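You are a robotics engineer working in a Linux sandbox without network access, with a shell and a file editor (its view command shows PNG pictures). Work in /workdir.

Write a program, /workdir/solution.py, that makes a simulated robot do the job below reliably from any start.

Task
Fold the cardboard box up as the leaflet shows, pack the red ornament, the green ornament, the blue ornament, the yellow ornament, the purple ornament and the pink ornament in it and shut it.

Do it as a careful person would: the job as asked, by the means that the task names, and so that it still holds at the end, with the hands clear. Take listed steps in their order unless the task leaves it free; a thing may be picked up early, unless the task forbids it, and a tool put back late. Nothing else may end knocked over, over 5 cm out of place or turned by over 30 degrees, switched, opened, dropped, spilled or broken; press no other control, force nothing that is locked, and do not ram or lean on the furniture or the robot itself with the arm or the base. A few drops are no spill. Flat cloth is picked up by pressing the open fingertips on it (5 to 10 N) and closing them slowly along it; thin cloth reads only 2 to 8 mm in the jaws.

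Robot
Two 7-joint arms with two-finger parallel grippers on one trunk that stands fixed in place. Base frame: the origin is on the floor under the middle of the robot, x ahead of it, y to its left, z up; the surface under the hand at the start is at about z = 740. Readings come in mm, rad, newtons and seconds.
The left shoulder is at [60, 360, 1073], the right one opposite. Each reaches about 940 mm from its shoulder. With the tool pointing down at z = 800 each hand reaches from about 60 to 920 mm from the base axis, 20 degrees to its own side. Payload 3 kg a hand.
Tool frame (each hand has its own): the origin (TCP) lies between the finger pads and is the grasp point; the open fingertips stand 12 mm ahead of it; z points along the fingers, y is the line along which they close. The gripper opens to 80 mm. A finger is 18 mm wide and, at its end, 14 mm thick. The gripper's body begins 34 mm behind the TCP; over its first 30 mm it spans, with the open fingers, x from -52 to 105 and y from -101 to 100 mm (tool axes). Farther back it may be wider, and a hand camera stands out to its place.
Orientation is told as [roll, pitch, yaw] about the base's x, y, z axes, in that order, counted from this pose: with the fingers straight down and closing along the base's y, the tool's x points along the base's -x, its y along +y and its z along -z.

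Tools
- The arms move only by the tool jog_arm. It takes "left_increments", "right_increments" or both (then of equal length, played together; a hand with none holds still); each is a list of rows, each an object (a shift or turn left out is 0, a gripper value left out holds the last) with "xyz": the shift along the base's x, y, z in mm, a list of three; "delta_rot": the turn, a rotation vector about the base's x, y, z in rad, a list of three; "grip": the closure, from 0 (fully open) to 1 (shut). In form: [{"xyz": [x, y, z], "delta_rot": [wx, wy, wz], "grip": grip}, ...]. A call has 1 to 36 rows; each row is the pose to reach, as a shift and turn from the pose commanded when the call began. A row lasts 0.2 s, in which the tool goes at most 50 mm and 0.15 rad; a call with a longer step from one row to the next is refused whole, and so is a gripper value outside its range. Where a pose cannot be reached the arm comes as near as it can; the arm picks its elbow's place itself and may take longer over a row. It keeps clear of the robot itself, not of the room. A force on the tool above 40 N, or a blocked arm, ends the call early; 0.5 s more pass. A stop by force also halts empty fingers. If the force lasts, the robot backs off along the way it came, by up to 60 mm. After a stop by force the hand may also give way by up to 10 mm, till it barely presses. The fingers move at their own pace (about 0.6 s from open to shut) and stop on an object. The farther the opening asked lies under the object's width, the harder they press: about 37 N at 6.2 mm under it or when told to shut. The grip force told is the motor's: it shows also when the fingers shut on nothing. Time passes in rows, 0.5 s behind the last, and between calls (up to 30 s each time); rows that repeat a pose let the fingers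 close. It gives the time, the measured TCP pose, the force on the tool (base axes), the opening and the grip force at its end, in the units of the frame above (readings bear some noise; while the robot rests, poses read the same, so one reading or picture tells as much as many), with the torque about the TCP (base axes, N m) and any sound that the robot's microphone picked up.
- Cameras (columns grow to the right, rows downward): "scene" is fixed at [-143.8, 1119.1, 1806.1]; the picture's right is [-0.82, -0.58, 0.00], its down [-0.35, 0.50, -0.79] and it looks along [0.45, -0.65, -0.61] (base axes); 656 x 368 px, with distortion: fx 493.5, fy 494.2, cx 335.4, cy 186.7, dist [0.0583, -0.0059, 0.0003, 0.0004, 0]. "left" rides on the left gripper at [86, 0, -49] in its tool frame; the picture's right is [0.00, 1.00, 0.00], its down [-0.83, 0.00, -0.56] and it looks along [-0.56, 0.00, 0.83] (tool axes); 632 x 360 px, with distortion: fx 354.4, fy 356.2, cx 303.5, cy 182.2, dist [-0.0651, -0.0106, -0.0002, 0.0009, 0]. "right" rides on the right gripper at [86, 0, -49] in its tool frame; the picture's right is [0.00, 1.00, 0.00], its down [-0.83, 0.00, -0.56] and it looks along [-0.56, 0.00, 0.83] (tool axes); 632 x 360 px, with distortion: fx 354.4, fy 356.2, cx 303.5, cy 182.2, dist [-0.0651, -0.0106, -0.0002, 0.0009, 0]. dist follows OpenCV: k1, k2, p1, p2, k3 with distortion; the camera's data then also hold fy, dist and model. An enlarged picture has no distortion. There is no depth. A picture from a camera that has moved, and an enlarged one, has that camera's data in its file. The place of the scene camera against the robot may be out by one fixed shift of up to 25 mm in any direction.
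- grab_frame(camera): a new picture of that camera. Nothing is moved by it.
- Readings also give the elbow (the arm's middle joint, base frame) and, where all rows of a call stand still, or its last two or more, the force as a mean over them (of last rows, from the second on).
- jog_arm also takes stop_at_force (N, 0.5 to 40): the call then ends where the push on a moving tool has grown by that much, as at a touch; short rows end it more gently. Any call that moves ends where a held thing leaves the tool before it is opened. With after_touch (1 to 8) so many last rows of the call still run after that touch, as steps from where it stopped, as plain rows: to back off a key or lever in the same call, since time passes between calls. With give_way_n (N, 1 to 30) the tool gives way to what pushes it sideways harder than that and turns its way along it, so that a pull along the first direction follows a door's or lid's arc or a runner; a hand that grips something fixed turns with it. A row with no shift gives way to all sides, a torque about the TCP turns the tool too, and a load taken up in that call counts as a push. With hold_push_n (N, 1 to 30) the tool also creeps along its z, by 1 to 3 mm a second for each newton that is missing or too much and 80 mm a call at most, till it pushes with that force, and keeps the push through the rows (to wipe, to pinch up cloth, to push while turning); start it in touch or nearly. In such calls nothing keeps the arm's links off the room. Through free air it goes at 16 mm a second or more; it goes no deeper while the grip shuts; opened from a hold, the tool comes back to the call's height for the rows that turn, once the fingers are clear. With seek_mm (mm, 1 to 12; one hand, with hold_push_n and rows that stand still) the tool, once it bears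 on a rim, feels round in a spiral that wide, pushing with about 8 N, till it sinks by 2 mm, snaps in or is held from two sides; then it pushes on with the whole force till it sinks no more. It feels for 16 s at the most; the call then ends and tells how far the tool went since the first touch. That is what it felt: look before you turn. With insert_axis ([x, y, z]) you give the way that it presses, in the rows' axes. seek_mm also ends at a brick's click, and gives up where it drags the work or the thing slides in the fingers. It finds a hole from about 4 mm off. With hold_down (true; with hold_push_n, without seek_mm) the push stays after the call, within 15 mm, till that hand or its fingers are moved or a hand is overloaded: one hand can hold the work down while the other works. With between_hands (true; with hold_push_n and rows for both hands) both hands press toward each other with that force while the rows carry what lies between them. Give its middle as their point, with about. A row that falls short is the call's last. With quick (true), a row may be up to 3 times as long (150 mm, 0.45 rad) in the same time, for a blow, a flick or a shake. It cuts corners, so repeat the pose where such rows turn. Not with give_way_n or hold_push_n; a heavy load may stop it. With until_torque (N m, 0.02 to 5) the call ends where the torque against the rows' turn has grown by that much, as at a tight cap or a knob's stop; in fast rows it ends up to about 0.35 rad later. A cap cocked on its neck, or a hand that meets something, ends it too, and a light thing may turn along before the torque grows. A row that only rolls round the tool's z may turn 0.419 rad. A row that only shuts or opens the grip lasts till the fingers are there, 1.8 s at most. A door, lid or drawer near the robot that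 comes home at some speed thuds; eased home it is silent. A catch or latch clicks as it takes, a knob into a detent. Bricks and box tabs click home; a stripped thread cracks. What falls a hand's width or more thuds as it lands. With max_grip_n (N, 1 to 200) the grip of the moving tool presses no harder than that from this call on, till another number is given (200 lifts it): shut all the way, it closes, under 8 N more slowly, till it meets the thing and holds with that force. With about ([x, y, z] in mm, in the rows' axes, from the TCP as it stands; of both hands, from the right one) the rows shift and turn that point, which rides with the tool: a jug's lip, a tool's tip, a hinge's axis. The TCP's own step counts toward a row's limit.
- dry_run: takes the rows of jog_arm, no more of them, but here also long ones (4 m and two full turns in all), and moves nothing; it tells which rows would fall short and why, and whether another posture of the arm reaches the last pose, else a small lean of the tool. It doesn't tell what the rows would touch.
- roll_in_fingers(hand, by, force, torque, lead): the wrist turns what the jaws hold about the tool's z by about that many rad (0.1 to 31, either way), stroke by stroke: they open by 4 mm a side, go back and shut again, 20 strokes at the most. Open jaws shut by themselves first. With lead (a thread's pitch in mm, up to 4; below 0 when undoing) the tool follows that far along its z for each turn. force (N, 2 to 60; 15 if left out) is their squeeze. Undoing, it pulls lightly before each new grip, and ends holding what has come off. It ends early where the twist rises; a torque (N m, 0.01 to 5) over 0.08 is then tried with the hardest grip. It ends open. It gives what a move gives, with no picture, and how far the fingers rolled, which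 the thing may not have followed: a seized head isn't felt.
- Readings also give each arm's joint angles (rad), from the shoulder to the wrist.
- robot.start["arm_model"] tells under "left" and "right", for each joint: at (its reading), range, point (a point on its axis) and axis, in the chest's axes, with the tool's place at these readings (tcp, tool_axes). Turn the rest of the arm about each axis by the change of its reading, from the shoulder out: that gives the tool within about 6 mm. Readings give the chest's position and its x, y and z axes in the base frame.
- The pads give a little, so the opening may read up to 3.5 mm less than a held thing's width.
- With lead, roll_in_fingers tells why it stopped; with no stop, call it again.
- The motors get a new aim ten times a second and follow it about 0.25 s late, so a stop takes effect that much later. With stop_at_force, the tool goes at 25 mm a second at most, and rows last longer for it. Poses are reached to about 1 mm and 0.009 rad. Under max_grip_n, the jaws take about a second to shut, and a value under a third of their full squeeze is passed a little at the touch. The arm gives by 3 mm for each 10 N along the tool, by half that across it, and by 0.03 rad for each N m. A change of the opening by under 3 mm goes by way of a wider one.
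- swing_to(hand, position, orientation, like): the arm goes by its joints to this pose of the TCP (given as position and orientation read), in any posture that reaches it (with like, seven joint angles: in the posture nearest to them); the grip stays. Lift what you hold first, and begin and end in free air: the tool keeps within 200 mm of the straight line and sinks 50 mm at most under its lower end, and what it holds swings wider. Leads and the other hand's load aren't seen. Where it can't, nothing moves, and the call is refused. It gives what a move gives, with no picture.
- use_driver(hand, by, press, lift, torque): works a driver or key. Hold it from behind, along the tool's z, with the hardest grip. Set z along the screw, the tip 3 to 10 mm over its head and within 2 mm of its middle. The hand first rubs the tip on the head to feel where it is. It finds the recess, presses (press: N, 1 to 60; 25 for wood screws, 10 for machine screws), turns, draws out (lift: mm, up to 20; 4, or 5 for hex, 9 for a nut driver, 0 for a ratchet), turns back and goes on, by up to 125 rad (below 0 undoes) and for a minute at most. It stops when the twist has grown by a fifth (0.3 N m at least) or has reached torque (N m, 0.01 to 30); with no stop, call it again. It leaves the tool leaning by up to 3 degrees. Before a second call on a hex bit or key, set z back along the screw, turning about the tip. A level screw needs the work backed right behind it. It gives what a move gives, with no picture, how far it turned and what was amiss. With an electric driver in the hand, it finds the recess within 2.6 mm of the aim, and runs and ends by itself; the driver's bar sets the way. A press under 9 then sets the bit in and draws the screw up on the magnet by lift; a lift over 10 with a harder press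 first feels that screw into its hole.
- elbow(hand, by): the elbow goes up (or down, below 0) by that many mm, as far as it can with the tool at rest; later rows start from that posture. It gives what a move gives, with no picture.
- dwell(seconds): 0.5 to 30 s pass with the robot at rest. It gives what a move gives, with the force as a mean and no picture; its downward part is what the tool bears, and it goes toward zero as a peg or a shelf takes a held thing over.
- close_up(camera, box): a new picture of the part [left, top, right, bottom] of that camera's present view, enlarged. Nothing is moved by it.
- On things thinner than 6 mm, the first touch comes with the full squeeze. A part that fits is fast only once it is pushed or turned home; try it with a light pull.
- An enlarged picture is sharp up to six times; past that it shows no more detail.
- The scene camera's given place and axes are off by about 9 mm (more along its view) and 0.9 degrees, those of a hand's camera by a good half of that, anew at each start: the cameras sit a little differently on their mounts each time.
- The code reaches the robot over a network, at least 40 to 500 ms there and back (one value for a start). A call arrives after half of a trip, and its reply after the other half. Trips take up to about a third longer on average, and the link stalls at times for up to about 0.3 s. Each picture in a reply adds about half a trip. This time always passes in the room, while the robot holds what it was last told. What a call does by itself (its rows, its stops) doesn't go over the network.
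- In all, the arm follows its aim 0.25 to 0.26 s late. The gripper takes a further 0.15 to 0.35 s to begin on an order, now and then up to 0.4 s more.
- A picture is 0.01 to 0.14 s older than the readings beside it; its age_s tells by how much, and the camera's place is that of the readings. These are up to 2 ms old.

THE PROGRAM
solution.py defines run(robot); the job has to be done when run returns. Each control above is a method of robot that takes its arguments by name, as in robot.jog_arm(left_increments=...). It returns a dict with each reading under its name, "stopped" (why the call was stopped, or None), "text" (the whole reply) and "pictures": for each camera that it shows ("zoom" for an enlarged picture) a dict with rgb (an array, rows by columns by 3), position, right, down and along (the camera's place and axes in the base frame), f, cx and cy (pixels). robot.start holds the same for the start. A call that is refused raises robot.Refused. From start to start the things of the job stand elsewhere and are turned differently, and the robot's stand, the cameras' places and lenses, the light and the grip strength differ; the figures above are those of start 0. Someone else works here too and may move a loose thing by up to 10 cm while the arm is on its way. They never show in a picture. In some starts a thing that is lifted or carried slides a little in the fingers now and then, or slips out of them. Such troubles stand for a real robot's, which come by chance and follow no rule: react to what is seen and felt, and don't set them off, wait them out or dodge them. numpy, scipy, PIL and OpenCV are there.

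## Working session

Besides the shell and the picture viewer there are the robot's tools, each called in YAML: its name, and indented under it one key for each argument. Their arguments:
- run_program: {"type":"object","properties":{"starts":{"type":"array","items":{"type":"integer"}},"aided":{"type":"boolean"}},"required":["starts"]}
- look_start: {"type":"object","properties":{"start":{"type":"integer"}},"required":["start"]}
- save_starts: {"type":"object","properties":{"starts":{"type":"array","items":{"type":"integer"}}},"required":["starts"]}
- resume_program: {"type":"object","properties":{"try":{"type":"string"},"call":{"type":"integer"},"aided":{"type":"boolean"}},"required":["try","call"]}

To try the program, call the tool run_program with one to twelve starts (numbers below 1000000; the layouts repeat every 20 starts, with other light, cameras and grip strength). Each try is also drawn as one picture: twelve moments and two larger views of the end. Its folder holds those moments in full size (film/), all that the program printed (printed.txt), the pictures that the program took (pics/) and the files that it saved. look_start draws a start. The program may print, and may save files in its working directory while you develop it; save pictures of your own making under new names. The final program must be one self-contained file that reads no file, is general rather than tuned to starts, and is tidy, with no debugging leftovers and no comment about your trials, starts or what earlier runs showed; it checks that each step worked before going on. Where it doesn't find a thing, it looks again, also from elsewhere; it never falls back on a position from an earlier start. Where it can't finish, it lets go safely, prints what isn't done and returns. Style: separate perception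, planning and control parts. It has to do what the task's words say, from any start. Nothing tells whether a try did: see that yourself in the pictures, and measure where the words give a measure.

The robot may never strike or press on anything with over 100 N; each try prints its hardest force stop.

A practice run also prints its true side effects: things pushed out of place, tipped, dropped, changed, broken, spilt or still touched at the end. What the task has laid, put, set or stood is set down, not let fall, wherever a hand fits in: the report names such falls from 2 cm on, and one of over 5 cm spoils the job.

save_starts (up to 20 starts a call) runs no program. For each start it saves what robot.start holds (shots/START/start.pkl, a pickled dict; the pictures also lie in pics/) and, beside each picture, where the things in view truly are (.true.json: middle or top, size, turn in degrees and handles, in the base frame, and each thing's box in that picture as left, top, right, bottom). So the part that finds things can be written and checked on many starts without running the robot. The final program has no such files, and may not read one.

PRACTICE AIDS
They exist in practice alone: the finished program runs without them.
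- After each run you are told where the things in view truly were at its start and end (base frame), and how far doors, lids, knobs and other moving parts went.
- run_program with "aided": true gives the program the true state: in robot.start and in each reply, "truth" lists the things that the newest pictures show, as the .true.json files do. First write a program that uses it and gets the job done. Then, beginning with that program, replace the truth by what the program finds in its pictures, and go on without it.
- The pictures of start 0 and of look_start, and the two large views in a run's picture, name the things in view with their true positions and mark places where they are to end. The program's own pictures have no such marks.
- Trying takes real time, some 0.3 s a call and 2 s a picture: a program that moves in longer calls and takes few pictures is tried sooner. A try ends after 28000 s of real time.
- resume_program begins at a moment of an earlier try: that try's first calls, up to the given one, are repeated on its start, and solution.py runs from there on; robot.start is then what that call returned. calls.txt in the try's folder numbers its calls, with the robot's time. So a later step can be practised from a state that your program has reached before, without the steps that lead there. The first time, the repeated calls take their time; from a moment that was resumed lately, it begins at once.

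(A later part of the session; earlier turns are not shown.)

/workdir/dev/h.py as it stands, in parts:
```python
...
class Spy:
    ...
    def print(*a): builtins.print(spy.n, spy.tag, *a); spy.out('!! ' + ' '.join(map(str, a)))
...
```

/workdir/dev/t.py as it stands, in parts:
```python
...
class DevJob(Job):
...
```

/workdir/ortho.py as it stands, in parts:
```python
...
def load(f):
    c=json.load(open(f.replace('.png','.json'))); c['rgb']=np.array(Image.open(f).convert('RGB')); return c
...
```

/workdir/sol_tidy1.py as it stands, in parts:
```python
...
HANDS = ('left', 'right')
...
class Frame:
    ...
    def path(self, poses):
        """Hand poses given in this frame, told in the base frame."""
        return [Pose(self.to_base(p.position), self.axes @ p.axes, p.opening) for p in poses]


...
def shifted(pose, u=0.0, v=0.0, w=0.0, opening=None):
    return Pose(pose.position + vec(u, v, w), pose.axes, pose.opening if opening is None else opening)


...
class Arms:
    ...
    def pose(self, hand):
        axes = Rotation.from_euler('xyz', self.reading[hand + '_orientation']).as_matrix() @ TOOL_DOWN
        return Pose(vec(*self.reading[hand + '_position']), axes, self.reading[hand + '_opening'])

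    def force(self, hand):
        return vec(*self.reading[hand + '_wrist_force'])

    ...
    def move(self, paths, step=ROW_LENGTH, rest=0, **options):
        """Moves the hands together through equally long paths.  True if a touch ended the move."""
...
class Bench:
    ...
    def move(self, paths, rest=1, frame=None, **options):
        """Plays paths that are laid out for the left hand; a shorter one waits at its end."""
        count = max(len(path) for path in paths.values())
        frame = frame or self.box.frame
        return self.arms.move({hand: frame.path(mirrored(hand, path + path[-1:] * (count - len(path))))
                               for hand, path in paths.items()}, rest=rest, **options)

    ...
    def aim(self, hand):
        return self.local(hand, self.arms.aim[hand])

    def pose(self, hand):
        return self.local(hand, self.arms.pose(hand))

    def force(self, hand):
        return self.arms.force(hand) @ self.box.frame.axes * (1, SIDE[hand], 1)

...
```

run_program:
  starts: [100,103,106]

```text
start 100: the program ran to its end; ended at 601 s after 377 calls; force stops 0; side effects: none; picture: runs/095_start100/film.png
truly, at the start (base frame, mm): cardboard box middle [513.0, 139.0, 741.0], turned -89.0 degrees; red ornament middle [434.0, -52.0, 754.0], turned -90.0 degrees; cardboard box inside top [515.0, 139.0, 743.0], turned -89.0 degrees; green ornament middle [434.0, -128.0, 754.0], turned -73.0 degrees; blue ornament middle [510.0, -52.0, 754.0], turned -56.0 degrees; yellow ornament middle [510.0, -128.0, 754.0], turned -39.0 degrees; purple ornament middle [586.0, -52.0, 754.0], turned -22.0 degrees; pink ornament middle [586.0, -128.0, 754.0], turned -5.0 degrees; blue t-shirt middle [477.0,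 -310.0, 766.0]; grey tray middle [468.0, -310.0, 760.0], turned 90.0 degrees; folded red t-shirt middle [713.0, -272.0, 770.0], turned -89.0 degrees; drying board middle [510.0, -90.0, 743.0], turned -90.0 degrees; folded red t-shirt middle [707.0, -268.0, 750.0], turned -91.0 degrees; cardboard box left side middle [512.0, 245.0, 741.0], turned to 0.0 degrees (shut 90.0, open 0.0); cardboard box front wall middle [424.0, 138.0, 741.0], turned to -0.0 degrees (shut 90.0, open 0.0); cardboard box left front ear middle [422.0, 244.0, 741.0], turned to 0.0 degrees (shut 90.0, open 0.0)
truly, at the end (base frame, mm): cardboard box middle [509.0, 151.0, 741.0], turned -88.0 degrees; cardboard box inside top [511.0, 151.0, 743.0], turned -88.0 degrees; cardboard box left lid wing middle [509.0, 234.0, 765.0], turned to 87.3 degrees (shut 90.0, open 0.0); cardboard box right lid wing middle [514.0, 69.0, 765.0], turned to 87.2 degrees (shut 90.0, open 0.0); cardboard box left side middle [506.0, 238.0, 761.0], turned to 90.4 degrees (shut 90.0, open 0.0); cardboard box right side middle [511.0, 65.0, 761.0], turned to 90.0 degrees (shut 90.0, open 0.0); cardboard box lid middle [514.0, 151.0, 780.0], turned to 90.8 degrees (shut 90.0, open 0.0); cardboard box wall top middle [443.0, 149.0, 781.0], turned to 81.7 degrees (shut 90.0, open 0.0); cardboard box back wall middle [578.0, 153.0, 761.0], turned to 90.0 degrees (shut 90.0, open 0.0); cardboard box lid flap middle [450.0, 150.0, 763.0], turned to 89.3 degrees (shut 90.0, open 0.0); cardboard box inner wall middle [447.0, 150.0, 762.0], turned to 97.2 degrees (shut 90.0, open 0.0); drying board middle [510.0, -90.0, 743.0], turned -90.0 degrees; cardboard box front wall middle [440.0, 149.0, 761.0], turned to 89.3 degrees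 (shut 90.0, open 0.0); green t-shirt middle [501.0, 434.0, 766.0]; cream tray middle [510.0, 435.0, 760.0], turned -90.0 degrees; box leaflet middle [886.0, 114.0, 873.0], turned -89.0 degrees
truly, parts that move: cardboard box left side turns from 90 (shut) to 0 (open) degrees: 0 at the start, 0 to 158.1 on the way, 90.4 at the end; cardboard box front wall turns from 90 (shut) to 0 (open) degrees: -0 at the start, -0 to 90.8 on the way, 89.3 at the end; cardboard box left front ear turns from 90 (shut) to 0 (open) degrees: 0 at the start, -61.9 to 157.7 on the way, 89.5 at the end; cardboard box right side turns from 90 (shut) to 0 (open) degrees: 0 at the start, 0 to 155.8 on the way, 90 at the end; cardboard box right back ear turns from 90 (shut) to 0 (open) degrees: 0 at the start, -54.6 to 165.9 on the way, 95.4 at the end; cardboard box right front ear turns from 90 (shut) to 0 (open) degrees: 0 at the start, -54.1 to 157 on the way, 89.5 at the end; cardboard box left back ear turns from 90 (shut) to 0 (open) degrees: 0 at the start, -62.3 to 164.9 on the way, 95.5 at the end; cardboard box back wall turns from 90 (shut) to 0 (open) degrees: -0 at the start, -0 to 90.9 on the way, 90 at the end
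The box is folded, packed and shut.

start 103: the program ran to its end; ended at 769 s after 392 calls; force stops 0; side effects: none; picture: runs/095_start103/film.png
truly, at the start (base frame, mm): cardboard box middle [524.0, 150.0, 741.0], turned -96.0 degrees; red ornament middle [423.0, -48.0, 754.0], turned -90.0 degrees; cardboard box inside top [525.0, 150.0, 743.0], turned -96.0 degrees; green ornament middle [423.0, -124.0, 754.0], turned -73.0 degrees; blue ornament middle [499.0, -48.0, 754.0], turned -56.0 degrees; yellow ornament middle [499.0, -124.0, 754.0], turned -39.0 degrees; purple ornament middle [575.0, -48.0, 754.0], turned -22.0 degrees; pink ornament middle [575.0, -124.0, 754.0], turned -5.0 degrees; blue t-shirt middle [477.0, -310.0, 766.0]; drying board middle [499.0, -86.0, 743.0], turned -90.0 degrees; grey tray middle [468.0, -310.0, 760.0], turned 90.0 degrees; cardboard box left side middle [536.0, 256.0, 741.0], turned to 0.0 degrees (shut 90.0, open 0.0); cardboard box left front ear middle [446.0, 265.0, 741.0], turned to -0.0 degrees (shut 90.0, open 0.0); cardboard box left back ear middle [623.0, 245.0, 741.0], turned to 0.0 degrees (shut 90.0, open 0.0); folded red t-shirt middle [713.0, -272.0, 770.0], turned -89.0 degrees; cardboard box front wall middle [435.0, 160.0, 741.0], turned to -0.0 degrees (shut 90.0, open 0.0)
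truly, at the end (base frame, mm): cardboard box inside top [512.0, 157.0, 743.0], turned -90.0 degrees; cardboard box left lid wing middle [513.0, 240.0, 765.0], turned to 87.5 degrees (shut 90.0, open 0.0); cardboard box right lid wing middle [514.0, 74.0, 765.0], turned to 87.2 degrees (shut 90.0, open 0.0); cardboard box left side middle [510.0, 243.0, 761.0], turned to 91.4 degrees (shut 90.0, open 0.0); cardboard box right side middle [511.0, 71.0, 761.0], turned to 90.2 degrees (shut 90.0, open 0.0); cardboard box lid middle [516.0, 157.0, 779.0], turned to 91.5 degrees (shut 90.0, open 0.0); cardboard box wall top middle [445.0, 157.0, 781.0], turned to 80.3 degrees (shut 90.0, open 0.0); cardboard box back wall middle [580.0, 157.0, 761.0], turned to 89.5 degrees (shut 90.0, open 0.0); cardboard box lid flap middle [452.0, 157.0, 763.0], turned to 88.5 degrees (shut 90.0, open 0.0); cardboard box inner wall middle [448.0, 157.0, 762.0], turned to 98.5 degrees (shut 90.0, open 0.0); green t-shirt middle [501.0, 434.0, 766.0]; drying board middle [499.0, -86.0, 743.0], turned -90.0 degrees; cardboard box front wall middle [441.0, 157.0, 761.0], turned to 89.3 degrees (shut 90.0, open 0.0); cream tray middle [510.0, 435.0, 760.0], turned -90.0 degrees; box leaflet middle [889.0, 76.0, 873.0], turned -90.0 degrees; blue t-shirt middle [477.0, -310.0, 766.0]
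truly, parts that move: cardboard box left side turns from 90 (shut) to 0 (open) degrees: 0 at the start, 0 to 160.2 on the way, 91.4 at the end; cardboard box left front ear turns from 90 (shut) to 0 (open) degrees: -0 at the start, -70.2 to 153.1 on the way, 89.5 at the end; cardboard box left back ear turns from 90 (shut) to 0 (open) degrees: 0 at the start, -70.6 to 166.8 on the way, 97.3 at the end; cardboard box front wall turns from 90 (shut) to 0 (open) degrees: -0 at the start, -0 to 91 on the way, 89.3 at the end; cardboard box right side turns from 90 (shut) to 0 (open) degrees: 0 at the start, 0 to 156.3 on the way, 90.2 at the end; cardboard box right back ear turns from 90 (shut) to 0 (open) degrees: 0 at the start, -57.1 to 165.8 on the way, 96.8 at the end; cardboard box right front ear turns from 90 (shut) to 0 (open) degrees: -0 at the start, -56.6 to 155.9 on the way, 89.5 at the end; cardboard box back wall turns from 90 (shut) to 0 (open) degrees: 0 at the start, 0 to 90.9 on the way, 89.5 at the end
Try 1: the blank did not come along.
The box is folded, packed and shut.

start 106: the program ran to its end; ended at 811 s after 476 calls; force stops 2, the hardest at 40 N; side effects: none; picture: runs/095_start106/film.png
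truly, at the start (base frame, mm): cardboard box middle [388.0, 148.0, 741.0], turned -103.0 degrees; red ornament middle [403.0, -45.0, 754.0], turned -91.0 degrees; cardboard box inside top [389.0, 147.0, 743.0], turned -103.0 degrees; green ornament middle [402.0, -121.0, 754.0], turned -74.0 degrees; blue ornament middle [479.0, -46.0, 754.0], turned -57.0 degrees; yellow ornament middle [479.0, -122.0, 754.0], turned -40.0 degrees; purple ornament middle [555.0, -47.0, 754.0], turned -23.0 degrees; pink ornament middle [554.0, -123.0, 754.0], turned -6.0 degrees; folded red t-shirt middle [663.0, -272.0, 770.0], turned -89.0 degrees; folded red t-shirt middle [657.0, -268.0, 750.0], turned -91.0 degrees; cardboard box left lid wing middle [579.0, 204.0, 741.0], turned to 0.0 degrees (shut 90.0, open 0.0); blue t-shirt middle [427.0, -310.0, 766.0]; cardboard box lid flap middle [633.0, 93.0, 741.0], turned to 0.0 degrees (shut 90.0, open 0.0); box leaflet middle [839.0, 89.0, 873.0], turned -92.0 degrees; cardboard box lid middle [556.0, 110.0, 741.0], turned to -0.0 degrees (shut 90.0, open 0.0); grey tray middle [418.0, -310.0, 760.0], turned 90.0 degrees
truly, at the end (base frame, mm): cardboard box inside top [498.0, 156.0, 743.0], turned -87.0 degrees; cardboard box right lid wing middle [502.0, 73.0, 765.0], turned to 87.2 degrees (shut 90.0, open 0.0); cardboard box left lid wing middle [494.0, 238.0, 765.0], turned to 87.4 degrees (shut 90.0, open 0.0); cardboard box right side middle [500.0, 69.0, 761.0], turned to 90.2 degrees (shut 90.0, open 0.0); cardboard box left side middle [492.0, 242.0, 761.0], turned to 91.2 degrees (shut 90.0, open 0.0); cardboard box lid middle [500.0, 156.0, 779.0], turned to 90.6 degrees (shut 90.0, open 0.0); cardboard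 box wall top middle [430.0, 153.0, 781.0], turned to 82.7 degrees (shut 90.0, open 0.0); cardboard box back wall middle [565.0, 159.0, 761.0], turned to 90.7 degrees (shut 90.0, open 0.0); cardboard box lid flap middle [437.0, 153.0, 762.0], turned to 89.7 degrees (shut 90.0, open 0.0); cardboard box inner wall middle [434.0, 153.0, 762.0], turned to 96.2 degrees (shut 90.0, open 0.0); drying board middle [479.0, -84.0, 743.0], turned -91.0 degrees; cardboard box front wall middle [427.0, 152.0, 761.0], turned to 89.3 degrees (shut 90.0, open 0.0); green t-shirt middle [451.0, 434.0, 766.0]; cream tray middle [460.0, 435.0, 760.0], turned -90.0 degrees; box leaflet middle [839.0, 89.0, 873.0], turned -92.0 degrees; folded red t-shirt middle [663.0, -272.0, 770.0], turned -89.0 degrees
truly, parts that move: cardboard box left lid wing turns from 90 (shut) to 0 (open) degrees: 0 at the start, 0 to 103.8 on the way, 87.4 at the end; cardboard box lid flap turns from 90 (shut) to 0 (open) degrees: 0 at the start, 0 to 104.8 on the way, 89.7 at the end; cardboard box lid turns from 90 (shut) to 0 (open) degrees: -0 at the start, -0 to 90.6 on the way, 90.6 at the end; cardboard box right lid wing turns from 90 (shut) to 0 (open) degrees: 0 at the start, 0 to 103 on the way, 87.2 at the end; cardboard box right back ear turns from 90 (shut) to 0 (open) degrees: 0 at the start, -57.9 to 161.9 on the way, 94.3 at the end; cardboard box right side turns from 90 (shut) to 0 (open) degrees: 0 at the start, -0.2 to 156.7 on the way, 90.2 at the end; cardboard box left front ear turns from 90 (shut) to 0 (open) degrees: 0 at the start, -69.4 to 151.8 on the way, 89.5 at the end; cardboard box left side turns from 90 (shut) to 0 (open) degrees: 0 at the start, 0 to 160 on the way,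 91.2 at the end
Try 1: the arm was stopped: stopped in row 36 (left hand): the force on the tool passed its limit at 40 N (the readings are from after the stop); the commanded pose is now the measured one.
Try 2: the arm was stopped: stopped in row 10 (right hand): the force on the tool passed its limit at 40 N (the readings are from after the stop); the commanded pose is now the measured one.
Try 1: the ornament slipped out of the fingers.
Try 2: the fingers missed the red ornament.
The box is folded, packed and shut.
```

View /workdir/runs/095_start106/film.png

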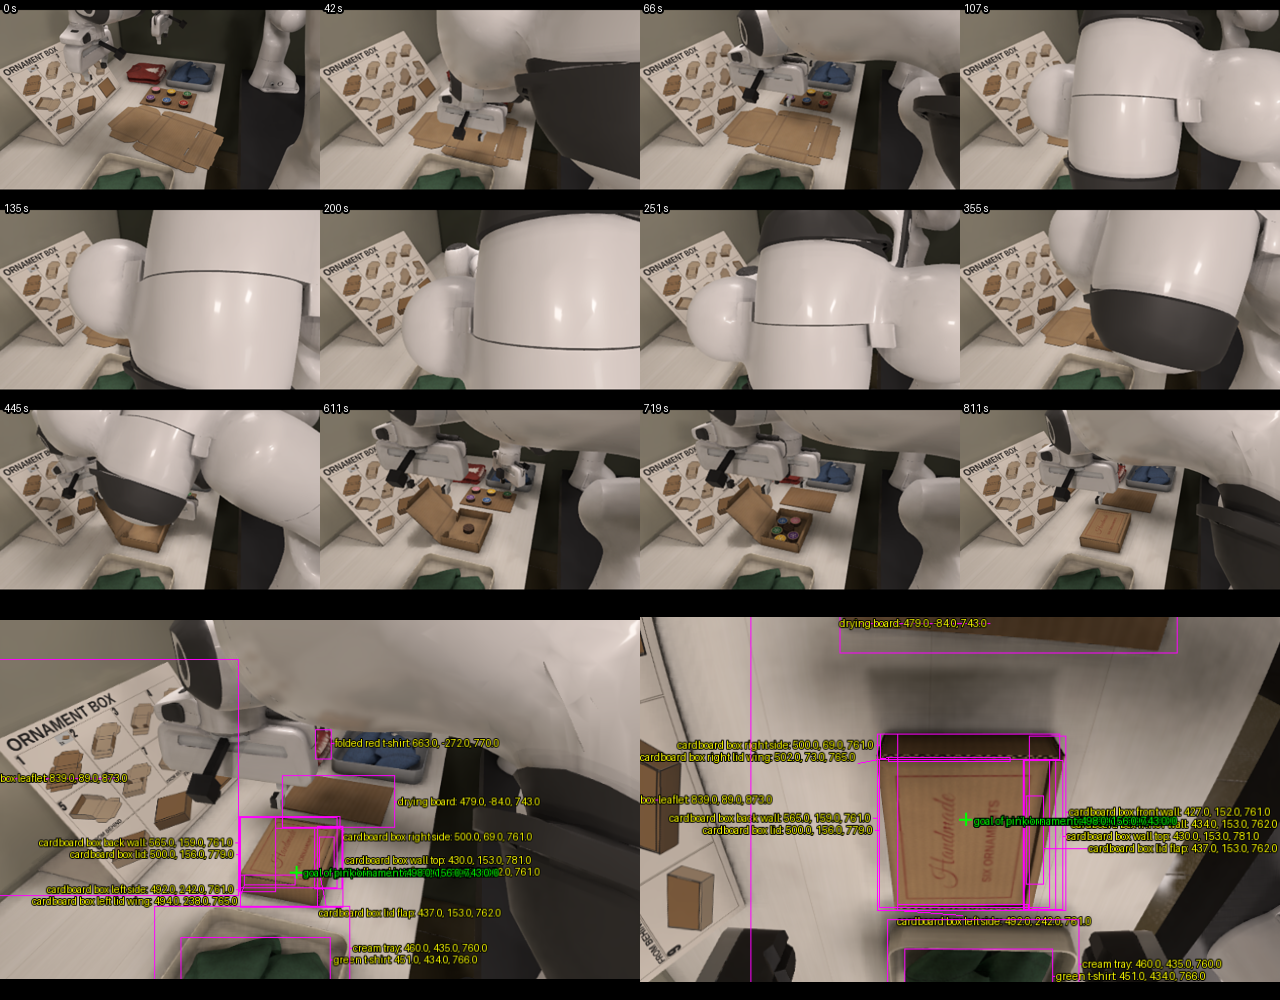

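```bash
cd /workdir; ls runs/095_start106 runs/095_start106/pics | head -30; ls runs/095_start106/pics | wc -l; sed -n 8,34p runs/095_start106/calls.txt | cut -c1-200
```

```text
runs/095_start106:
calls.txt
film
film.png
pics
printed.txt
solution.py

runs/095_start106/pics:
000_left.json
000_left.png
000_right.json
000_right.png
000_scene.json
000_scene.png
002_left.json
002_left.png
005_left.json
005_left.png
006_right.json
006_right.png
008_left.json
008_left.png
009_right.json
009_right.png
012_left.json
012_left.png
013_right.json
013_right.png
027_left.json
274
8 9.3 s grab_frame
9 11.5 s jog_arm
10 11.6 s grab_frame
11 11.8 s grab_frame
12 14.8 s jog_arm
13 22.7 s jog_arm
14 30.4 s jog_arm
15 31.7 s jog_arm
16 32.5 s jog_arm
17 33.8 s jog_arm
18 34.6 s jog_arm
19 36.2 s jog_arm
20 38.6 s swing_to
21 39.5 s swing_to
22 39.7 s grab_frame
23 39.9 s grab_frame
24 41.8 s jog_arm
25 41.9 s grab_frame
26 42.1 s grab_frame
27 45.1 s jog_arm
28 47.6 s jog_arm
29 48.9 s jog_arm
30 49.7 s jog_arm
31 51.0 s jog_arm
32 51.8 s jog_arm
33 53.5 s jog_arm
34 54.3 s swing_to
```

```bash
cd /workdir; cat runs/*/dev.txt runs/*/printed.txt 2>/dev/null | grep -o "passed its limit at [0-9]* N" | sort | uniq -c; cat > /tmp/a.py <<'E'
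exec(open('/workdir/dev/chk.py').read())
import os
for d in sorted(glob.glob('/workdir/runs/0[6-9]*')):
    run=os.path.basename(d)
    if int(run[:3])<67 or not os.path.exists(d+'/log.pkl'): continue
    try: L=load(run)
    except Exception as e: continue
    rows=0; stops=[]; other=[]; held=0
    for n,tag,name,kw,r in L:
        if name!='jog_arm': continue
        st=r.get('stopped') or ''
        li=kw.get('left_increments') or []
        if 'square' in tag and li and abs(li[-1]['xyz'][2])<0.01 and len(li)>3 and r['left_position'][2]<760:
            k=int(st.split('row ')[1].split()[0]) if 'row' in st else len(li); rows+=k
            if st: stops.append((n,k,st.split('(')[1][:5],np.round(r['left_wrist_force'][2]),np.round(r['right_wrist_force'][2])))
        elif 'passed its limit' in st: other.append((n,tag))
        if 'held thing' in st: held+=1
    if rows or other: print(run,'rows',rows,stops,other,'held-stops',held)
E
timeout 500 python3 /tmp/a.py
```

```text
     90 passed its limit at 40 N
      5 passed its limit at 41 N
     10 passed its limit at 42 N
     10 passed its limit at 43 N
      8 passed its limit at 44 N
     13 passed its limit at 45 N
     12 passed its limit at 46 N
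     12 passed its limit at 47 N
      3 passed its limit at 48 N
      1 passed its limit at 50 N
      5 passed its limit at 51 N
      4 passed its limit at 52 N
      5 passed its limit at 54 N
      3 passed its limit at 56 N
      2 passed its limit at 58 N
      3 passed its limit at 60 N
      1 passed its limit at 64 N
067_start0 rows 0 [] [(23, 'lift_sides')] held-stops 0
067_start1 rows 0 [] [(23, 'lift_sides')] held-stops 6
067_start2 rows 0 [] [(13, 'lift_sides'), (25, 'lift_sides'), (56, 'crease_sides'), (67, 'crease_sides')] held-stops 0
070_start0 rows 10 [] [(118, 'roll_front'), (134, 'roll_front'), (150, 'roll_front'), (166, 'roll_front')] held-stops 0
070_start2 rows 27 [] [] held-stops 0
070_start3 rows 21 [] [(317, 'put_wings_in'), (339, 'put_wings_in'), (361, 'put_wings_in'), (383, 'put_wings_in'), (405, 'put_wings_in')] held-stops 1
070_start4 rows 20 [] [(67, 'fold_ear left -1')] held-stops 0
070_start7 rows 17 [] [(140, 'fold_ear left -1')] held-stops 0
070_start9 rows 27 [] [] held-stops 0
076_start20 rows 10 [] [(23, 'lift_sides')] held-stops 0
076_start21 rows 16 [] [] held-stops 2
076_start22 rows 27 [] [] held-stops 0
076_start24 rows 20 [] [] held-stops 0
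076_start25 rows 86 [] [] held-stops 0
076_start26 rows 55 [(14, 2, 'left ', np.float64(1.0), np.float64(1.0))] [(138, 'roll_front'), (156, 'roll_front'), (174, 'roll_front'), (192, 'roll_front')] held-stops 1
076_start27 rows 19 [] [(124, 'roll_front'), (142, 'roll_front'), (160, 'roll_front'), (178, 'roll_front')] held-stops 2
076_start28 rows 28 [] [(122, 'roll_front'), (140, 'roll_front'), (158, 'roll_front'), (176, 'roll_front')] held-stops 0
077_start20 rows 10 [] [(33, 'crease_side left')] held-stops 1
077_start22 rows 29 [(13, 4, 'left ', np.float64(2.0), np.float64(1.0))] [(66, 'crease_side right')] held-stops 1
077_start25 rows 27 [] [] held-stops 2
077_start26 rows 59 [(13, 19, 'left ', np.float64(3.0), np.float64(2.0)), (27, 18, 'left ', np.float64(-0.0), np.float64(2.0)), (41, 11, 'left ', np.float64(1.0), np.float64(2.0))] [] held-stops 1
077_start28 rows 32 [(13, 24, 'right', np.float64(1.0), np.float64(1.0))] [] held-stops 1
080_start41 rows 30 [] [] held-stops 0
080_start43 rows 33 [] [] held-stops 0
080_start47 rows 28 [] [(23, 'lift_sides'), (66, 'lift_sides'), (79, 'lift_sides')] held-stops 0
080_start49 rows 42 [] [] held-stops 0
083_start42 rows 51 [] [(26, 'lift_side left'), (45, 'lift_side left')] held-stops 1
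083_start45 rows 57 [] [] held-stops 0
083_start63 rows 33 [] [] held-stops 0
083_start69 rows 45 [] [] held-stops 1
092_start80 rows 19 [] [] held-stops 0
092_start81 rows 30 [] [] held-stops 1
092_start83 rows 33 [] [] held-stops 3
092_start86 rows 89 [] [] held-stops 0
092_start88 rows 46 [] [] held-stops 1
093_start82 rows 49 [(13, 8, 'left ', np.float64(0.0), np.float64(2.0))] [(116, 'fold_ear right -1')] held-stops 0
093_start84 rows 37 [(13, 26, 'left ', np.float64(1.0), np.float64(0.0))] [] held-stops 1
093_start85 rows 49 [] [] held-stops 2
093_start87 rows 29 [] [] held-stops 0
093_start89 rows 47 [(13, 3, 'left ', np.float64(0.0), np.float64(1.0)), (28, 8, 'left ', np.float64(0.0), np.float64(3.0))] [] held-stops 0
```

```bash
cd /workdir; cat dev/d5.py; cat dev/t.py
```

```text
def main(robot):
    J = resumed(robot, '093_start89', 12)
    L = pickle.load(open('/workdir/runs/093_start89/log.pkl', 'rb')); kw = L[13][3]
    last = {h: (np.zeros(3), np.zeros(3)) for h in HANDS}
    for k in (2, 5, 8, 11, 14, 20, 26, 35):
        a = 0 if k == 2 else prev + 1; inc = {}
        for h in HANDS:
            rows = kw[h + '_increments']
            inc[h + '_increments'] = [dict(xyz=(vec(*r['xyz']) - last[h][0]).tolist(), delta_rot=(vec(*r['delta_rot']) - last[h][1]).tolist()) for r in rows[a:k + 1]]
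            last[h] = vec(*rows[k]['xyz']), vec(*rows[k]['delta_rot'])
        prev = k
        r = robot.jog_arm(**inc)
        print(k, r['left_position'], np.round(r['left_joint angles'], 2), r['left_wrist_force'], r['right_wrist_force'], r['stopped'] and r['stopped'][:40])


# ---- dev: the real program, with the truth printed beside its estimates
def tname(n): return 'cardboard box ' + n.replace(' wing', ' lid wing').replace('flap', 'lid flap')
def short(n): return ''.join(w[0] for w in n.split())
_fit = fit_box
def fit_box(*a, **k):
    r = _fit(*a, **k); fit_box.found = r[1]; fit_box.box = r[0]; return r
_stray = fit_stray
def fit_stray(*a):
    fit_stray.last = _stray(*a); return fit_stray.last
class DevJob(Job):
    def __init__(s, robot):
        super().__init__(robot); s.spy = robot
    def say(s, what):
        T = s.spy.truth; e = ''
        if 'cardboard box' in T:
            B = s.spy.box(); f = fit_box.box.frame; e = 'err %s %.1f' % (B.to_local(f.origin)[:2], f.angle - B.angle)
        s.spy.out('%3d %4.0fs %s found %.2f %s' % (s.spy.n, s.arms.reading['clock'], what, fit_box.found, e))
    def look(s, hands, expected=None):
        try: super().look(hands, expected)
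        finally:
            T = s.spy.truth; s.spy.state(s)
            s.say('look %s ' % ''.join(h[0] for h in hands) + ' '.join('%s %.0f/%s' % (short(n), s.box.folds[n], '%.0f' % T[tname(n)]['now'] + '?' * (T[tname(n)]['n'] <= s.spy.n - len(hands)) if tname(n) in T else '-') for n in expected or ()))
    def check_place(s, hands):
        try: return super().check_place(hands)
        finally: s.spy.state(s); s.say('check')
    def oerr(s, c):
        t = s.spy.truth.get(c + ' ornament'); o = s.ornaments()[c]
        return '%s %s' % (c[:3], np.round(s.box.frame.to_base(o.middle) - t['centre'], 1) if t else o.middle)
    def note_faces(s, *a):
        r = super().note_faces(*a)
        s.spy.out('%3d orn ' % s.spy.n + ' '.join(s.oerr(c) for c in r) + (' | ' + ' '.join(str(np.round(p.middle[:2]).astype(int)) for p in s.packed.values()) if len(r) == 6 else '')); return r
    def inspect(s, c, view):
        fit_stray.last = None; super().inspect(c, view); t = s.spy.truth.get(c + ' ornament')
        if fit_stray.last:
            o, f = fit_stray.last; s.spy.out('%3d STRAY %s at %s err %s tilt %.0f/%s fit %.2f' % (s.spy.n, c, np.round(s.box.frame.to_local(o.middle)), np.round(o.middle - t['centre'], 1), math.degrees(math.acos(o.axis[2])), t.get('tilt'), f))
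    def attempt(s, step, folds, **k):
        f = getattr(step, 'func', step); s.spy.tag = ' '.join([f.__name__] + [str(x) for x in getattr(step, 'args', ())]); s.spy.out('== ' + s.spy.tag)
        return super().attempt(step, folds, **k)
def go(J, first=0, last=99):
    try:
        for task, step, folds in J.steps()[first:last]: J.attempt(step, folds)
    except Trouble as e:
        print('TROUBLE', e); J.let_go(); return
    print('ALL DONE %.0f s' % J.arms.reading['clock'])
def resumed(robot, run, call):
    """job state as it was at that call of that run"""
    J = DevJob(robot); S = [s for n, s in pickle.load(open('/workdir/runs/%s/states.pkl' % run, 'rb')) if n <= call][-1]
    J.box = Box(Frame(*S['frame']), S['folds']); J.holder, J.grasp, J.loose, J.packed = S['holder'], S.get('grasp'), *[{c: Ornament(*o) if isinstance(o, tuple) else Ornament(o - 8 * W, W) for c, o in S[k].items()} for k in ('loose', 'packed')]
    if J.box.folds['inner wall'] > 80: J.box = J.box.folded({'front wall': 90, 'wall top': 81, 'inner wall': 99})
    J.room = S['room'] if 'room' in S else (S['ff'][0] - 170, S['ff'][0] + 277, S['ff'][1])
    for h in HANDS: J.cameras[h].mount, J.cameras[h].white = S['cams'][h]
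    return J
def tell(J, what=''):
    B = J.spy.box(); o = ''
    for h in HANDS:
        p = J.arms.pose(h); o += ' | %s %s F%s' % (h[0], B.to_local(p.position + TIP * p.axes[:, 2]), np.round(J.arms.force(h) @ B.axes).astype(int))
    T = ' '.join(short(k[14:]) + '%.0f' % t['now'] for k, t in sorted(J.spy.truth.items()) if 'now' in t and t['n'] == J.spy.n and abs(t['now']) > .6)
    J.spy.out('%d %s%s %s box %s' % (J.spy.n, what, o, T, J.box.frame.to_local(vec(*J.spy.truth['cardboard box']['centre']))))
```

```bash
cd /workdir; cat > dev/d5.py <<'E'
def main(robot):
    J = DevJob(robot); A = J.arms
    base = {h: A.pose(h)._replace(opening=48) for h in HANDS}
    base = {h: shifted(p, w=754.0 - p.position[2] + 0.0) for h, p in base.items()}
    print('z0', [round(A.pose(h).position[2], 1) for h in HANDS], [A.force(h)[2] for h in HANDS])
    A.aim = dict(base)
    def at(x, y=8, w=0): return {h: [shifted(p, u=x, v=y, w=w)] for h, p in base.items()}
    def go2(x, step, name, **o):
        n = 0
        for _ in range(4):
            try:
                t = A.move(at(x), step=step, rest=1, **o)
                if not t: return '%.0f/%.0f' % tuple(A.force(h)[2] for h in HANDS) + '!' * n
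                n += 1; robot.out('touch %s %s' % (A.force('left'), A.force('right')))
            except Mishap as e:
                n += 1; robot.out(str(e)[:80] + ' %s %s' % (A.force('left'), A.force('right')))
                A.move({h: [shifted(A.aim[h], w=base[h].position[2] - A.aim[h].position[2])] for h in HANDS}, step=1, rest=1)
        return 'X'
    print('first', go2(50, 1.5, ''))
    print('slow', [go2(x, 1.5, 'slow') for x in (5, 50) * 3])
    print('fast', [go2(x, 5, 'fast') for x in (5, 50) * 8])
    print('saf', [go2(x, 1.5, 'saf', stop_at_force=12) for x in (5, 50) * 2])
E
./mk2 dev/t.py dev/d5.py
```

```text
(no output)
```

resume_program:
  try: "095_start106"
  call: 12
  aided: true

```text
start 106: the program ran to its end; ended at 153 s after 42 calls; force stops 6, the hardest at 40 N; side effects: none; picture: runs/096_start106/film.png
truly, at the start (base frame, mm): cardboard box middle [388.0, 148.0, 741.0], turned -103.0 degrees; red ornament middle [403.0, -45.0, 754.0], turned -91.0 degrees; cardboard box inside top [389.0, 147.0, 743.0], turned -103.0 degrees; green ornament middle [402.0, -121.0, 754.0], turned -74.0 degrees; blue ornament middle [479.0, -46.0, 754.0], turned -57.0 degrees; yellow ornament middle [479.0, -122.0, 754.0], turned -40.0 degrees; purple ornament middle [555.0, -47.0, 754.0], turned -23.0 degrees; pink ornament middle [554.0, -123.0, 754.0], turned -6.0 degrees; folded red t-shirt middle [663.0, -272.0, 770.0], turned -89.0 degrees; folded red t-shirt middle [657.0, -268.0, 750.0], turned -91.0 degrees; cardboard box left lid wing middle [579.0, 204.0, 741.0], turned to 0.0 degrees (shut 90.0, open 0.0); blue t-shirt middle [427.0, -310.0, 766.0]; cardboard box lid flap middle [633.0, 93.0,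 741.0], turned to 0.0 degrees (shut 90.0, open 0.0); box leaflet middle [839.0, 89.0, 873.0], turned -92.0 degrees; cardboard box lid middle [556.0, 110.0, 741.0], turned to -0.0 degrees (shut 90.0, open 0.0); grey tray middle [418.0, -310.0, 760.0], turned 90.0 degrees
truly, at the end (base frame, mm): cardboard box middle [424.0, 163.0, 742.0], turned -105.0 degrees; red ornament middle [403.0, -45.0, 754.0], turned -91.0 degrees; blue ornament middle [479.0, -46.0, 754.0], turned -57.0 degrees; cardboard box left side middle [453.0, 265.0, 742.0], turned to -0.0 degrees (shut 90.0, open 0.0); cardboard box right side middle [396.0, 60.0, 742.0], turned to -0.0 degrees (shut 90.0, open 0.0); cardboard box right back ear middle [481.0, 37.0, 742.0], turned to 1.0 degrees (shut 90.0, open 0.0); cardboard box left back ear middle [537.0, 241.0, 742.0], turned to 1.0 degrees (shut 90.0, open 0.0); cardboard box left front ear middle [366.0, 288.0, 742.0], turned to 0.3 degrees (shut 90.0, open 0.0); cardboard box right front ear middle [310.0, 84.0, 742.0], turned to 0.7 degrees (shut 90.0, open 0.0); cardboard box back wall middle [510.0, 139.0, 742.0], turned to -0.0 degrees (shut 90.0, open 0.0); drying board middle [479.0, -84.0, 743.0], turned -91.0 degrees; cardboard box front wall middle [339.0, 186.0, 742.0], turned to 0.2 degrees (shut 90.0, open 0.0); cardboard box right lid wing middle [567.0, 23.0, 742.0], turned to 0.0 degrees (shut 90.0, open 0.0); cardboard box wall top middle [317.0, 192.0, 742.0], turned to -0.0 degrees (shut 90.0, open 0.0); cardboard box left lid wing middle [619.0, 209.0, 742.0], turned to 0.0 degrees (shut 90.0, open 0.0); cream tray middle [460.0, 435.0, 760.0], turned -90.0 degrees
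truly, parts that move: cardboard box left lid wing turns from 90 (shut) to 0 (open) degrees: 0 at the start, 0 to 0 on the way, 0 at the end; cardboard box lid flap turns from 90 (shut) to 0 (open) degrees: 0 at the start, 0 to 0 on the way, 0 at the end; cardboard box lid turns from 90 (shut) to 0 (open) degrees: -0 at the start, -0 to -0 on the way, -0 at the end; cardboard box right lid wing turns from 90 (shut) to 0 (open) degrees: 0 at the start, 0 to 0 on the way, 0 at the end; cardboard box right back ear turns from 90 (shut) to 0 (open) degrees: 0 at the start, 0 to 1.1 on the way, 1 at the end; cardboard box right side turns from 90 (shut) to 0 (open) degrees: 0 at the start, -0.1 to 0 on the way, -0 at the end; cardboard box left front ear turns from 90 (shut) to 0 (open) degrees: 0 at the start, 0 to 1.2 on the way, 0.3 at the end; cardboard box left side turns from 90 (shut) to 0 (open) degrees: 0 at the start, 0 to 0 on the way, -0 at the end
0  z0 [np.float64(756.2), np.float64(756.3)] [np.float64(8.1), np.float64(7.1)]
1  first 10/9
9  slow ['9/8', '7/10', '9/9', '8/7!', '8/6', '10/8']
35  fast ['9/6', '7/7!!', '7/7', '7/9', '9/8', '6/6', '6/6', '6/9', '9/7', '10/5!', '10/6', '6/8', '7/6', '6/7', '10/4', '6/8!!']
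42  saf ['-0/-1!!', '-1/0', '0/-0', '-0/-1!']
```

```bash
cd /workdir; cat runs/096_start106/dev.txt | cut -c1-220; cat > /tmp/a.py <<'E'
exec(open('/workdir/dev/chk.py').read())
L=load('096_start106')
for n,tag,name,kw,d in L:
    t=[t for t in d.get('truth') or [] if t['name']=='cardboard box']
    print(n,d['clock'],len(kw.get('left_increments') or []),d['left_position'],d['right_position'][2],d['left_wrist_force'],d['right_wrist_force'],t and t[0]['centre'],(d.get('stopped') or '')[:32])
E
timeout 100 python3 /tmp/a.py
```

```text
!! z0 [np.float64(756.2), np.float64(756.3)] [np.float64(8.1), np.float64(7.1)]
!! first 10/9
  # 5 stopped in row 24 (left hand): the force on the tool passed its limit at 40 N (the readings are from after the stop); the commanded pose is now the measured one
the arm was stopped: stopped in row 24 (left hand): the force on the tool passed [-0.5 -0.2  1.8] [0.2 0.6 2. ]
!! slow ['9/8', '7/10', '9/9', '8/7!', '8/6', '10/8']
  # 11 stopped in row 3 (left hand): the force on the tool passed its limit at 40 N (the readings are from after the stop); the commanded pose is now the measured one
the arm was stopped: stopped in row 3 (left hand): the force on the tool passed  [ 0.2 -0.2  0.3] [ 1.2 -0.3  1.3]
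  # 13 stopped in row 5 (left hand): the force on the tool passed its limit at 40 N (the readings are from after the stop); the commanded pose is now the measured one
the arm was stopped: stopped in row 5 (left hand): the force on the tool passed  [ 0.3 -0.6  2.3] [-0.8  0.7  0.9]
  # 23 stopped in row 3 (left hand): the force on the tool passed its limit at 40 N (the readings are from after the stop); the commanded pose is now the measured one
the arm was stopped: stopped in row 3 (left hand): the force on the tool passed  [-0.8  0.4  1.5] [0.6 0.  1.3]
  # 31 stopped in row 4 (left hand): the force on the tool passed its limit at 40 N (the readings are from after the stop); the commanded pose is now the measured one
the arm was stopped: stopped in row 4 (left hand): the force on the tool passed  [1.4 0.1 3.2] [-0.6 -1.4  1.5]
  # 33 stopped in row 4 (left hand): the force on the tool passed its limit at 40 N (the readings are from after the stop); the commanded pose is now the measured one
the arm was stopped: stopped in row 4 (left hand): the force on the tool passed  [-0.3  0.1  0.2] [ 0.  -0.9 -1.6]
!! fast ['9/6', '7/7!!', '7/7', '7/9', '9/8', '6/6', '6/6', '6/9', '9/7', '10/5!', '10/6', '6/8', '7/6', '6/7', '10/4', '6/8!!']
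touch [-0.6 -0.1  5.2] [-1.8  0.4  6. ]
touch [0.  0.4 0.1] [ 0.9 -0.2  1.3]
touch [-0.7  0.5  1.2] [ 0.1  0.1 -0.4]
!! saf ['-0/-1!!', '-1/0', '0/-0', '-0/-1!']
0 14.8 0 [412.9, 259.1, 756.2] 756.3 [1.4, 4.3, 8.1] [-1.5, -2.9, 7.1] [388.0, 148.0, 741.0] 
1 22.5 35 [462.3, 265.9, 756.3] 756.1 [-4.5, -0.6, 10.3] [-3.6, -0.2, 8.7] [434.0, 156.0, 741.0] 
2 29.3 31 [419.3, 266.1, 756.3] 756.3 [3.8, -0.7, 8.6] [3.1, -1.0, 8.5] [397.0, 156.0, 741.0] 
3 36.2 31 [462.0, 266.7, 756.1] 756.3 [-1.7, -1.0, 7.1] [-5.3, -0.1, 9.5] [437.0, 157.0, 741.0] 
4 43.0 31 [419.2, 265.6, 756.2] 756.3 [3.0, 0.8, 9.3] [4.6, -0.1, 8.7] [400.0, 155.0, 741.0] 
5 48.4 31 [451.1, 266.2, 756.4] 756.3 [-0.5, -0.2, 1.8] [0.2, 0.6, 2.0] [429.0, 157.0, 741.0] stopped in row 24 (left hand): t
6 49.9 4 [451.1, 266.3, 756.3] 756.2 [1.2, 2.4, 5.6] [-1.0, -4.1, 5.5] [429.0, 157.0, 741.0] 
7 52.5 10 [462.4, 266.9, 756.1] 756.2 [-2.8, 1.5, 8.1] [-3.7, -1.7, 7.3] [440.0, 157.0, 741.0] 
8 59.4 31 [419.3, 266.3, 756.1] 756.5 [1.8, 1.1, 8.1] [2.8, -0.7, 5.6] [403.0, 157.0, 741.0] 
9 66.2 31 [461.8, 266.5, 756.1] 756.1 [-3.3, 1.3, 9.8] [-3.4, -1.3, 8.4] [443.0, 157.0, 741.0] 
10 68.9 10 [419.0, 267.1, 756.1] 756.3 [2.8, -0.3, 9.2] [3.3, -0.1, 5.9] [409.0, 156.0, 741.0] 
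11 70.0 10 [423.2, 267.2, 756.4] 756.4 [0.2, -0.2, 0.3] [1.2, -0.3, 1.3] [414.0, 157.0, 742.0] stopped in row 3 (left hand): th
12 71.5 4 [423.5, 267.2, 756.2] 756.2 [-1.3, 1.5, 8.7] [-1.0, -1.1, 5.5] [414.0, 157.0, 741.0] 
13 73.0 10 [435.9, 267.0, 756.4] 756.5 [0.3, -0.6, 2.3] [-0.8, 0.7, 0.9] [425.0, 157.0, 742.0] stopped in row 5 (left hand): th
14 74.4 4 [435.9, 266.9, 756.3] 756.3 [-1.2, 0.4, 5.1] [-0.8, -1.4, 4.8] [425.0, 157.0, 741.0] 
15 76.5 7 [462.8, 266.5, 756.4] 756.3 [-1.8, -0.2, 6.6] [-2.3, 0.6, 7.2] [447.0, 157.0, 741.0] 
16 79.1 10 [418.4, 267.3, 756.1] 756.4 [1.4, 1.1, 6.8] [3.0, -0.6, 6.9] [415.0, 157.0, 741.0] 
17 81.8 10 [462.2, 267.0, 756.3] 756.3 [-2.2, 1.0, 6.9] [-4.6, -0.4, 9.4] [452.0, 158.0, 741.0] 
18 84.4 10 [418.1, 266.9, 756.2] 756.2 [3.2, 1.0, 8.8] [4.2, -0.1, 8.0] [417.0, 157.0, 741.0] 
19 87.1 10 [462.3, 266.6, 756.3] 756.3 [-1.7, -0.1, 6.5] [-2.9, 0.2, 6.4] [454.0, 158.0, 741.0] 
20 89.7 10 [417.3, 266.9, 756.2] 756.2 [2.3, 0.3, 5.9] [2.6, -0.6, 6.5] [419.0, 157.0, 741.0] 
21 92.3 10 [462.3, 266.2, 756.2] 756.4 [-1.1, -1.2, 6.2] [-3.3, -0.9, 9.4] [457.0, 158.0, 741.0] 
22 95.0 10 [418.7, 266.5, 756.0] 756.1 [3.1, 0.6, 9.0] [3.1, -1.5, 7.3] [420.0, 157.0, 741.0] 
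23 96.2 10 [423.4, 266.8, 756.2] 756.4 [-0.8, 0.4, 1.5] [0.6, 0.0, 1.3] [423.0, 158.0, 742.0] stopped in row 3 (left hand): th
24 97.6 4 [423.5, 266.7, 756.1] 756.1 [-1.4, 1.1, 6.2] [0.1, -1.9, 6.1] [424.0, 157.0, 741.0] 
25 100.3 10 [462.7, 266.1, 756.4] 756.2 [-3.7, -0.5, 9.8] [-2.2, 1.8, 4.8] [458.0, 159.0, 741.0] 
26 102.9 10 [419.0, 266.9, 756.1] 756.3 [2.3, 2.3, 9.6] [2.4, 0.1, 5.9] [421.0, 159.0, 741.0] 
27 105.6 10 [461.7, 266.1, 756.3] 756.1 [-3.6, -1.0, 5.8] [-3.8, 0.4, 8.2] [459.0, 160.0, 741.0] 
28 108.2 10 [417.9, 267.1, 756.4] 756.3 [2.9, 2.3, 7.2] [2.7, -1.4, 6.4] [423.0, 158.0, 741.0] 
29 110.9 10 [461.5, 266.4, 756.1] 756.4 [-1.3, -0.2, 6.5] [-4.5, 0.1, 6.7] [460.0, 159.0, 741.0] 
30 113.5 10 [419.3, 266.7, 756.1] 756.3 [2.2, 1.6, 9.6] [1.4, -1.1, 4.5] [423.0, 159.0, 741.0] 
31 114.9 10 [427.9, 267.3, 756.3] 756.5 [1.4, 0.1, 3.2] [-0.6, -1.4, 1.5] [431.0, 160.0, 742.0] stopped in row 4 (left hand): th
32 116.3 4 [427.9, 267.4, 756.3] 756.3 [-0.2, 0.7, 6.0] [-1.9, -3.5, 7.3] [431.0, 160.0, 741.0] 
33 117.7 9 [436.8, 266.2, 756.6] 756.6 [-0.3, 0.1, 0.2] [0.0, -0.9, -1.6] [439.0, 161.0, 742.0] stopped in row 4 (left hand): th
34 119.1 4 [437.4, 266.2, 756.2] 756.4 [0.1, -1.9, 4.6] [-0.8, -1.2, 5.0] [440.0, 161.0, 741.0] 
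35 121.2 7 [462.1, 266.7, 756.3] 756.3 [-2.5, -1.3, 5.8] [-2.0, 0.0, 8.2] [461.0, 162.0, 741.0] 
36 124.4 31 [447.6, 267.6, 756.3] 756.4 [-0.6, -0.1, 5.2] [-1.8, 0.4, 6.0] [449.0, 162.0, 741.0] stopped in row 13 (left hand): t
37 129.4 22 [419.9, 266.8, 756.4] 756.4 [0.0, 0.4, 0.1] [0.9, -0.2, 1.3] [424.0, 160.0, 742.0] stopped in row 22 (left hand): t
38 130.9 4 [419.0, 267.4, 756.5] 756.4 [-0.3, 0.6, -0.2] [0.2, 0.6, -0.7] [424.0, 160.0, 742.0] 
39 137.8 31 [462.9, 267.3, 756.4] 756.5 [0.1, 0.0, -1.0] [0.7, 0.2, 0.3] [428.0, 162.0, 742.0] 
40 144.6 31 [417.8, 267.6, 756.6] 756.5 [-0.8, 1.1, 0.0] [-0.7, -0.1, -0.1] [415.0, 160.0, 742.0] 
41 147.5 31 [432.0, 267.4, 756.6] 756.8 [-0.7, 0.5, 1.2] [0.1, 0.1, -0.4] [417.0, 161.0, 742.0] stopped in row 11 (left hand): t
42 152.8 23 [463.4, 268.0, 756.4] 756.7 [0.5, -0.6, -0.1] [0.1, -0.5, -0.7] [424.0, 163.0, 742.0] 
```

```bash
cd /workdir; cat > dev/d5.py <<'E'
def main(robot):
    J = DevJob(robot); A = J.arms
    base = {h: A.pose(h)._replace(opening=48) for h in HANDS}
    base = {h: shifted(p, w=754.0 - p.position[2] + 0.0) for h, p in base.items()}
    A.aim = dict(base)
    def at(x, y=8, w=0): return {h: [shifted(p, u=x, v=y, w=w)] for h, p in base.items()}
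    def go2(x, step, name, **o):
        n = 0
        for _ in range(4):
            try:
                t = A.move(at(x), step=step, rest=1, **o)
                if not t: return '%.0f/%.0f' % tuple(A.force(h)[2] for h in HANDS) + '!' * n + ' %.0f' % robot.truth['cardboard box']['centre'][0]
            except Mishap as e:
                n += 1; robot.out(str(e)[:80] + ' %s %s' % (A.force('left'), A.force('right')))
                A.move({h: [shifted(A.aim[h], w=base[h].position[2] - A.aim[h].position[2])] for h in HANDS}, step=1, rest=1)
        return 'X'
    o = dict(hold_push_n=8, insert_axis=[0, 0, -1])
    print('slow', [go2(x, 1.5, 'slow', **o) for x in (50, 0) * 6])
    print('fast', [go2(x, 4, 'fast', **o) for x in (50, 0) * 8])
E
./mk2 dev/t.py dev/d5.py
```

```text
(no output)
```

resume_program:
  try: "095_start106"
  call: 12
  aided: true

```text
start 106: the program ran to its end; ended at 187 s after 48 calls; force stops 10, the hardest at 40 N; side effects: ornament box right side is still touched; ornament box left side is still touched; ornament box left front ear is still touched; picture: runs/097_start106/film.png
truly, at the start (base frame, mm): cardboard box middle [388.0, 148.0, 741.0], turned -103.0 degrees; red ornament middle [403.0, -45.0, 754.0], turned -91.0 degrees; cardboard box inside top [389.0, 147.0, 743.0], turned -103.0 degrees; green ornament middle [402.0, -121.0, 754.0], turned -74.0 degrees; blue ornament middle [479.0, -46.0, 754.0], turned -57.0 degrees; yellow ornament middle [479.0, -122.0, 754.0], turned -40.0 degrees; purple ornament middle [555.0, -47.0, 754.0], turned -23.0 degrees; pink ornament middle [554.0, -123.0, 754.0], turned -6.0 degrees; folded red t-shirt middle [663.0, -272.0, 770.0], turned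 -89.0 degrees; folded red t-shirt middle [657.0, -268.0, 750.0], turned -91.0 degrees; cardboard box left lid wing middle [579.0, 204.0, 741.0], turned to 0.0 degrees (shut 90.0, open 0.0); blue t-shirt middle [427.0, -310.0, 766.0]; cardboard box lid flap middle [633.0, 93.0, 741.0], turned to 0.0 degrees (shut 90.0, open 0.0); box leaflet middle [839.0, 89.0, 873.0], turned -92.0 degrees; cardboard box lid middle [556.0, 110.0, 741.0], turned to -0.0 degrees (shut 90.0, open 0.0); grey tray middle [418.0, -310.0, 760.0], turned 90.0 degrees
truly, at the end (base frame, mm): cardboard box middle [423.0, 156.0, 741.0], turned -110.0 degrees; red ornament middle [401.0, -50.0, 754.0], turned -94.0 degrees; cardboard box inside top [424.0, 156.0, 743.0], turned -110.0 degrees; cardboard box right side middle [386.0, 57.0, 741.0], turned to -0.1 degrees (shut 90.0, open 0.0); cardboard box left front ear middle [375.0, 287.0, 741.0], turned to 0.0 degrees (shut 90.0, open 0.0); cardboard box left side middle [460.0, 256.0, 741.0], turned to 0.0 degrees (shut 90.0, open 0.0); cardboard box right front ear middle [302.0, 88.0, 742.0], turned to 0.7 degrees (shut 90.0, open 0.0); cardboard box right back ear middle [469.0, 26.0, 742.0], turned to 1.1 degrees (shut 90.0, open 0.0); cardboard box front wall middle [340.0, 187.0, 742.0], turned to 0.1 degrees (shut 90.0, open 0.0); cardboard box wall top middle [318.0, 195.0, 742.0], turned to -0.0 degrees (shut 90.0, open 0.0); cardboard box inner wall middle [297.0, 203.0, 742.0], turned to -0.0 degrees (shut 90.0, open 0.0); cardboard box left back ear middle [542.0, 225.0, 742.0], turned to 0.7 degrees (shut 90.0, open 0.0); cardboard box back wall middle [506.0, 125.0, 742.0], turned to 0.0 degrees (shut 90.0, open 0.0);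 green t-shirt middle [451.0, 434.0, 766.0]; cream tray middle [460.0, 435.0, 760.0], turned -90.0 degrees; drying board middle [474.0, -93.0, 743.0], turned -94.0 degrees
truly, parts that move: cardboard box left lid wing turns from 90 (shut) to 0 (open) degrees: 0 at the start, 0 to 0 on the way, 0 at the end; cardboard box lid flap turns from 90 (shut) to 0 (open) degrees: 0 at the start, 0 to 0 on the way, 0 at the end; cardboard box lid turns from 90 (shut) to 0 (open) degrees: -0 at the start, -0 to -0 on the way, -0 at the end; cardboard box right side turns from 90 (shut) to 0 (open) degrees: -0 at the start, -0.1 to -0 on the way, -0.1 at the end; cardboard box left side turns from 90 (shut) to 0 (open) degrees: -0 at the start, -0 to -0 on the way, 0 at the end; cardboard box left back ear turns from 90 (shut) to 0 (open) degrees: 0.1 at the start, 0.1 to 0.7 on the way, 0.7 at the end; cardboard box right back ear turns from 90 (shut) to 0 (open) degrees: 0.1 at the start, 0.1 to 1.2 on the way, 1.1 at the end; cardboard box right front ear turns from 90 (shut) to 0 (open) degrees: 0 at the start, 0 to 0.8 on the way, 0.7 at the end
20  slow ['9/8!! 432', '8/10 392', '9/8 434', '7/10 393', '7/10 438', '10/7 397', '6/8! 442', '7/10 401', '9/9 445', '7/9 402', '7/7! 447', '9/7 405']
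48  fast ['6/5 447', '7/6 409', '8/9 449', '7/5 410', '6/9 452', '7/6 414', '10/10 455', '6/9 416', '7/8!! 457', '7/10! 417', '6/8!! 459', '6/7 419', '10/8! 462', '8/7 423', '9/8 464', '8/8 423']
```

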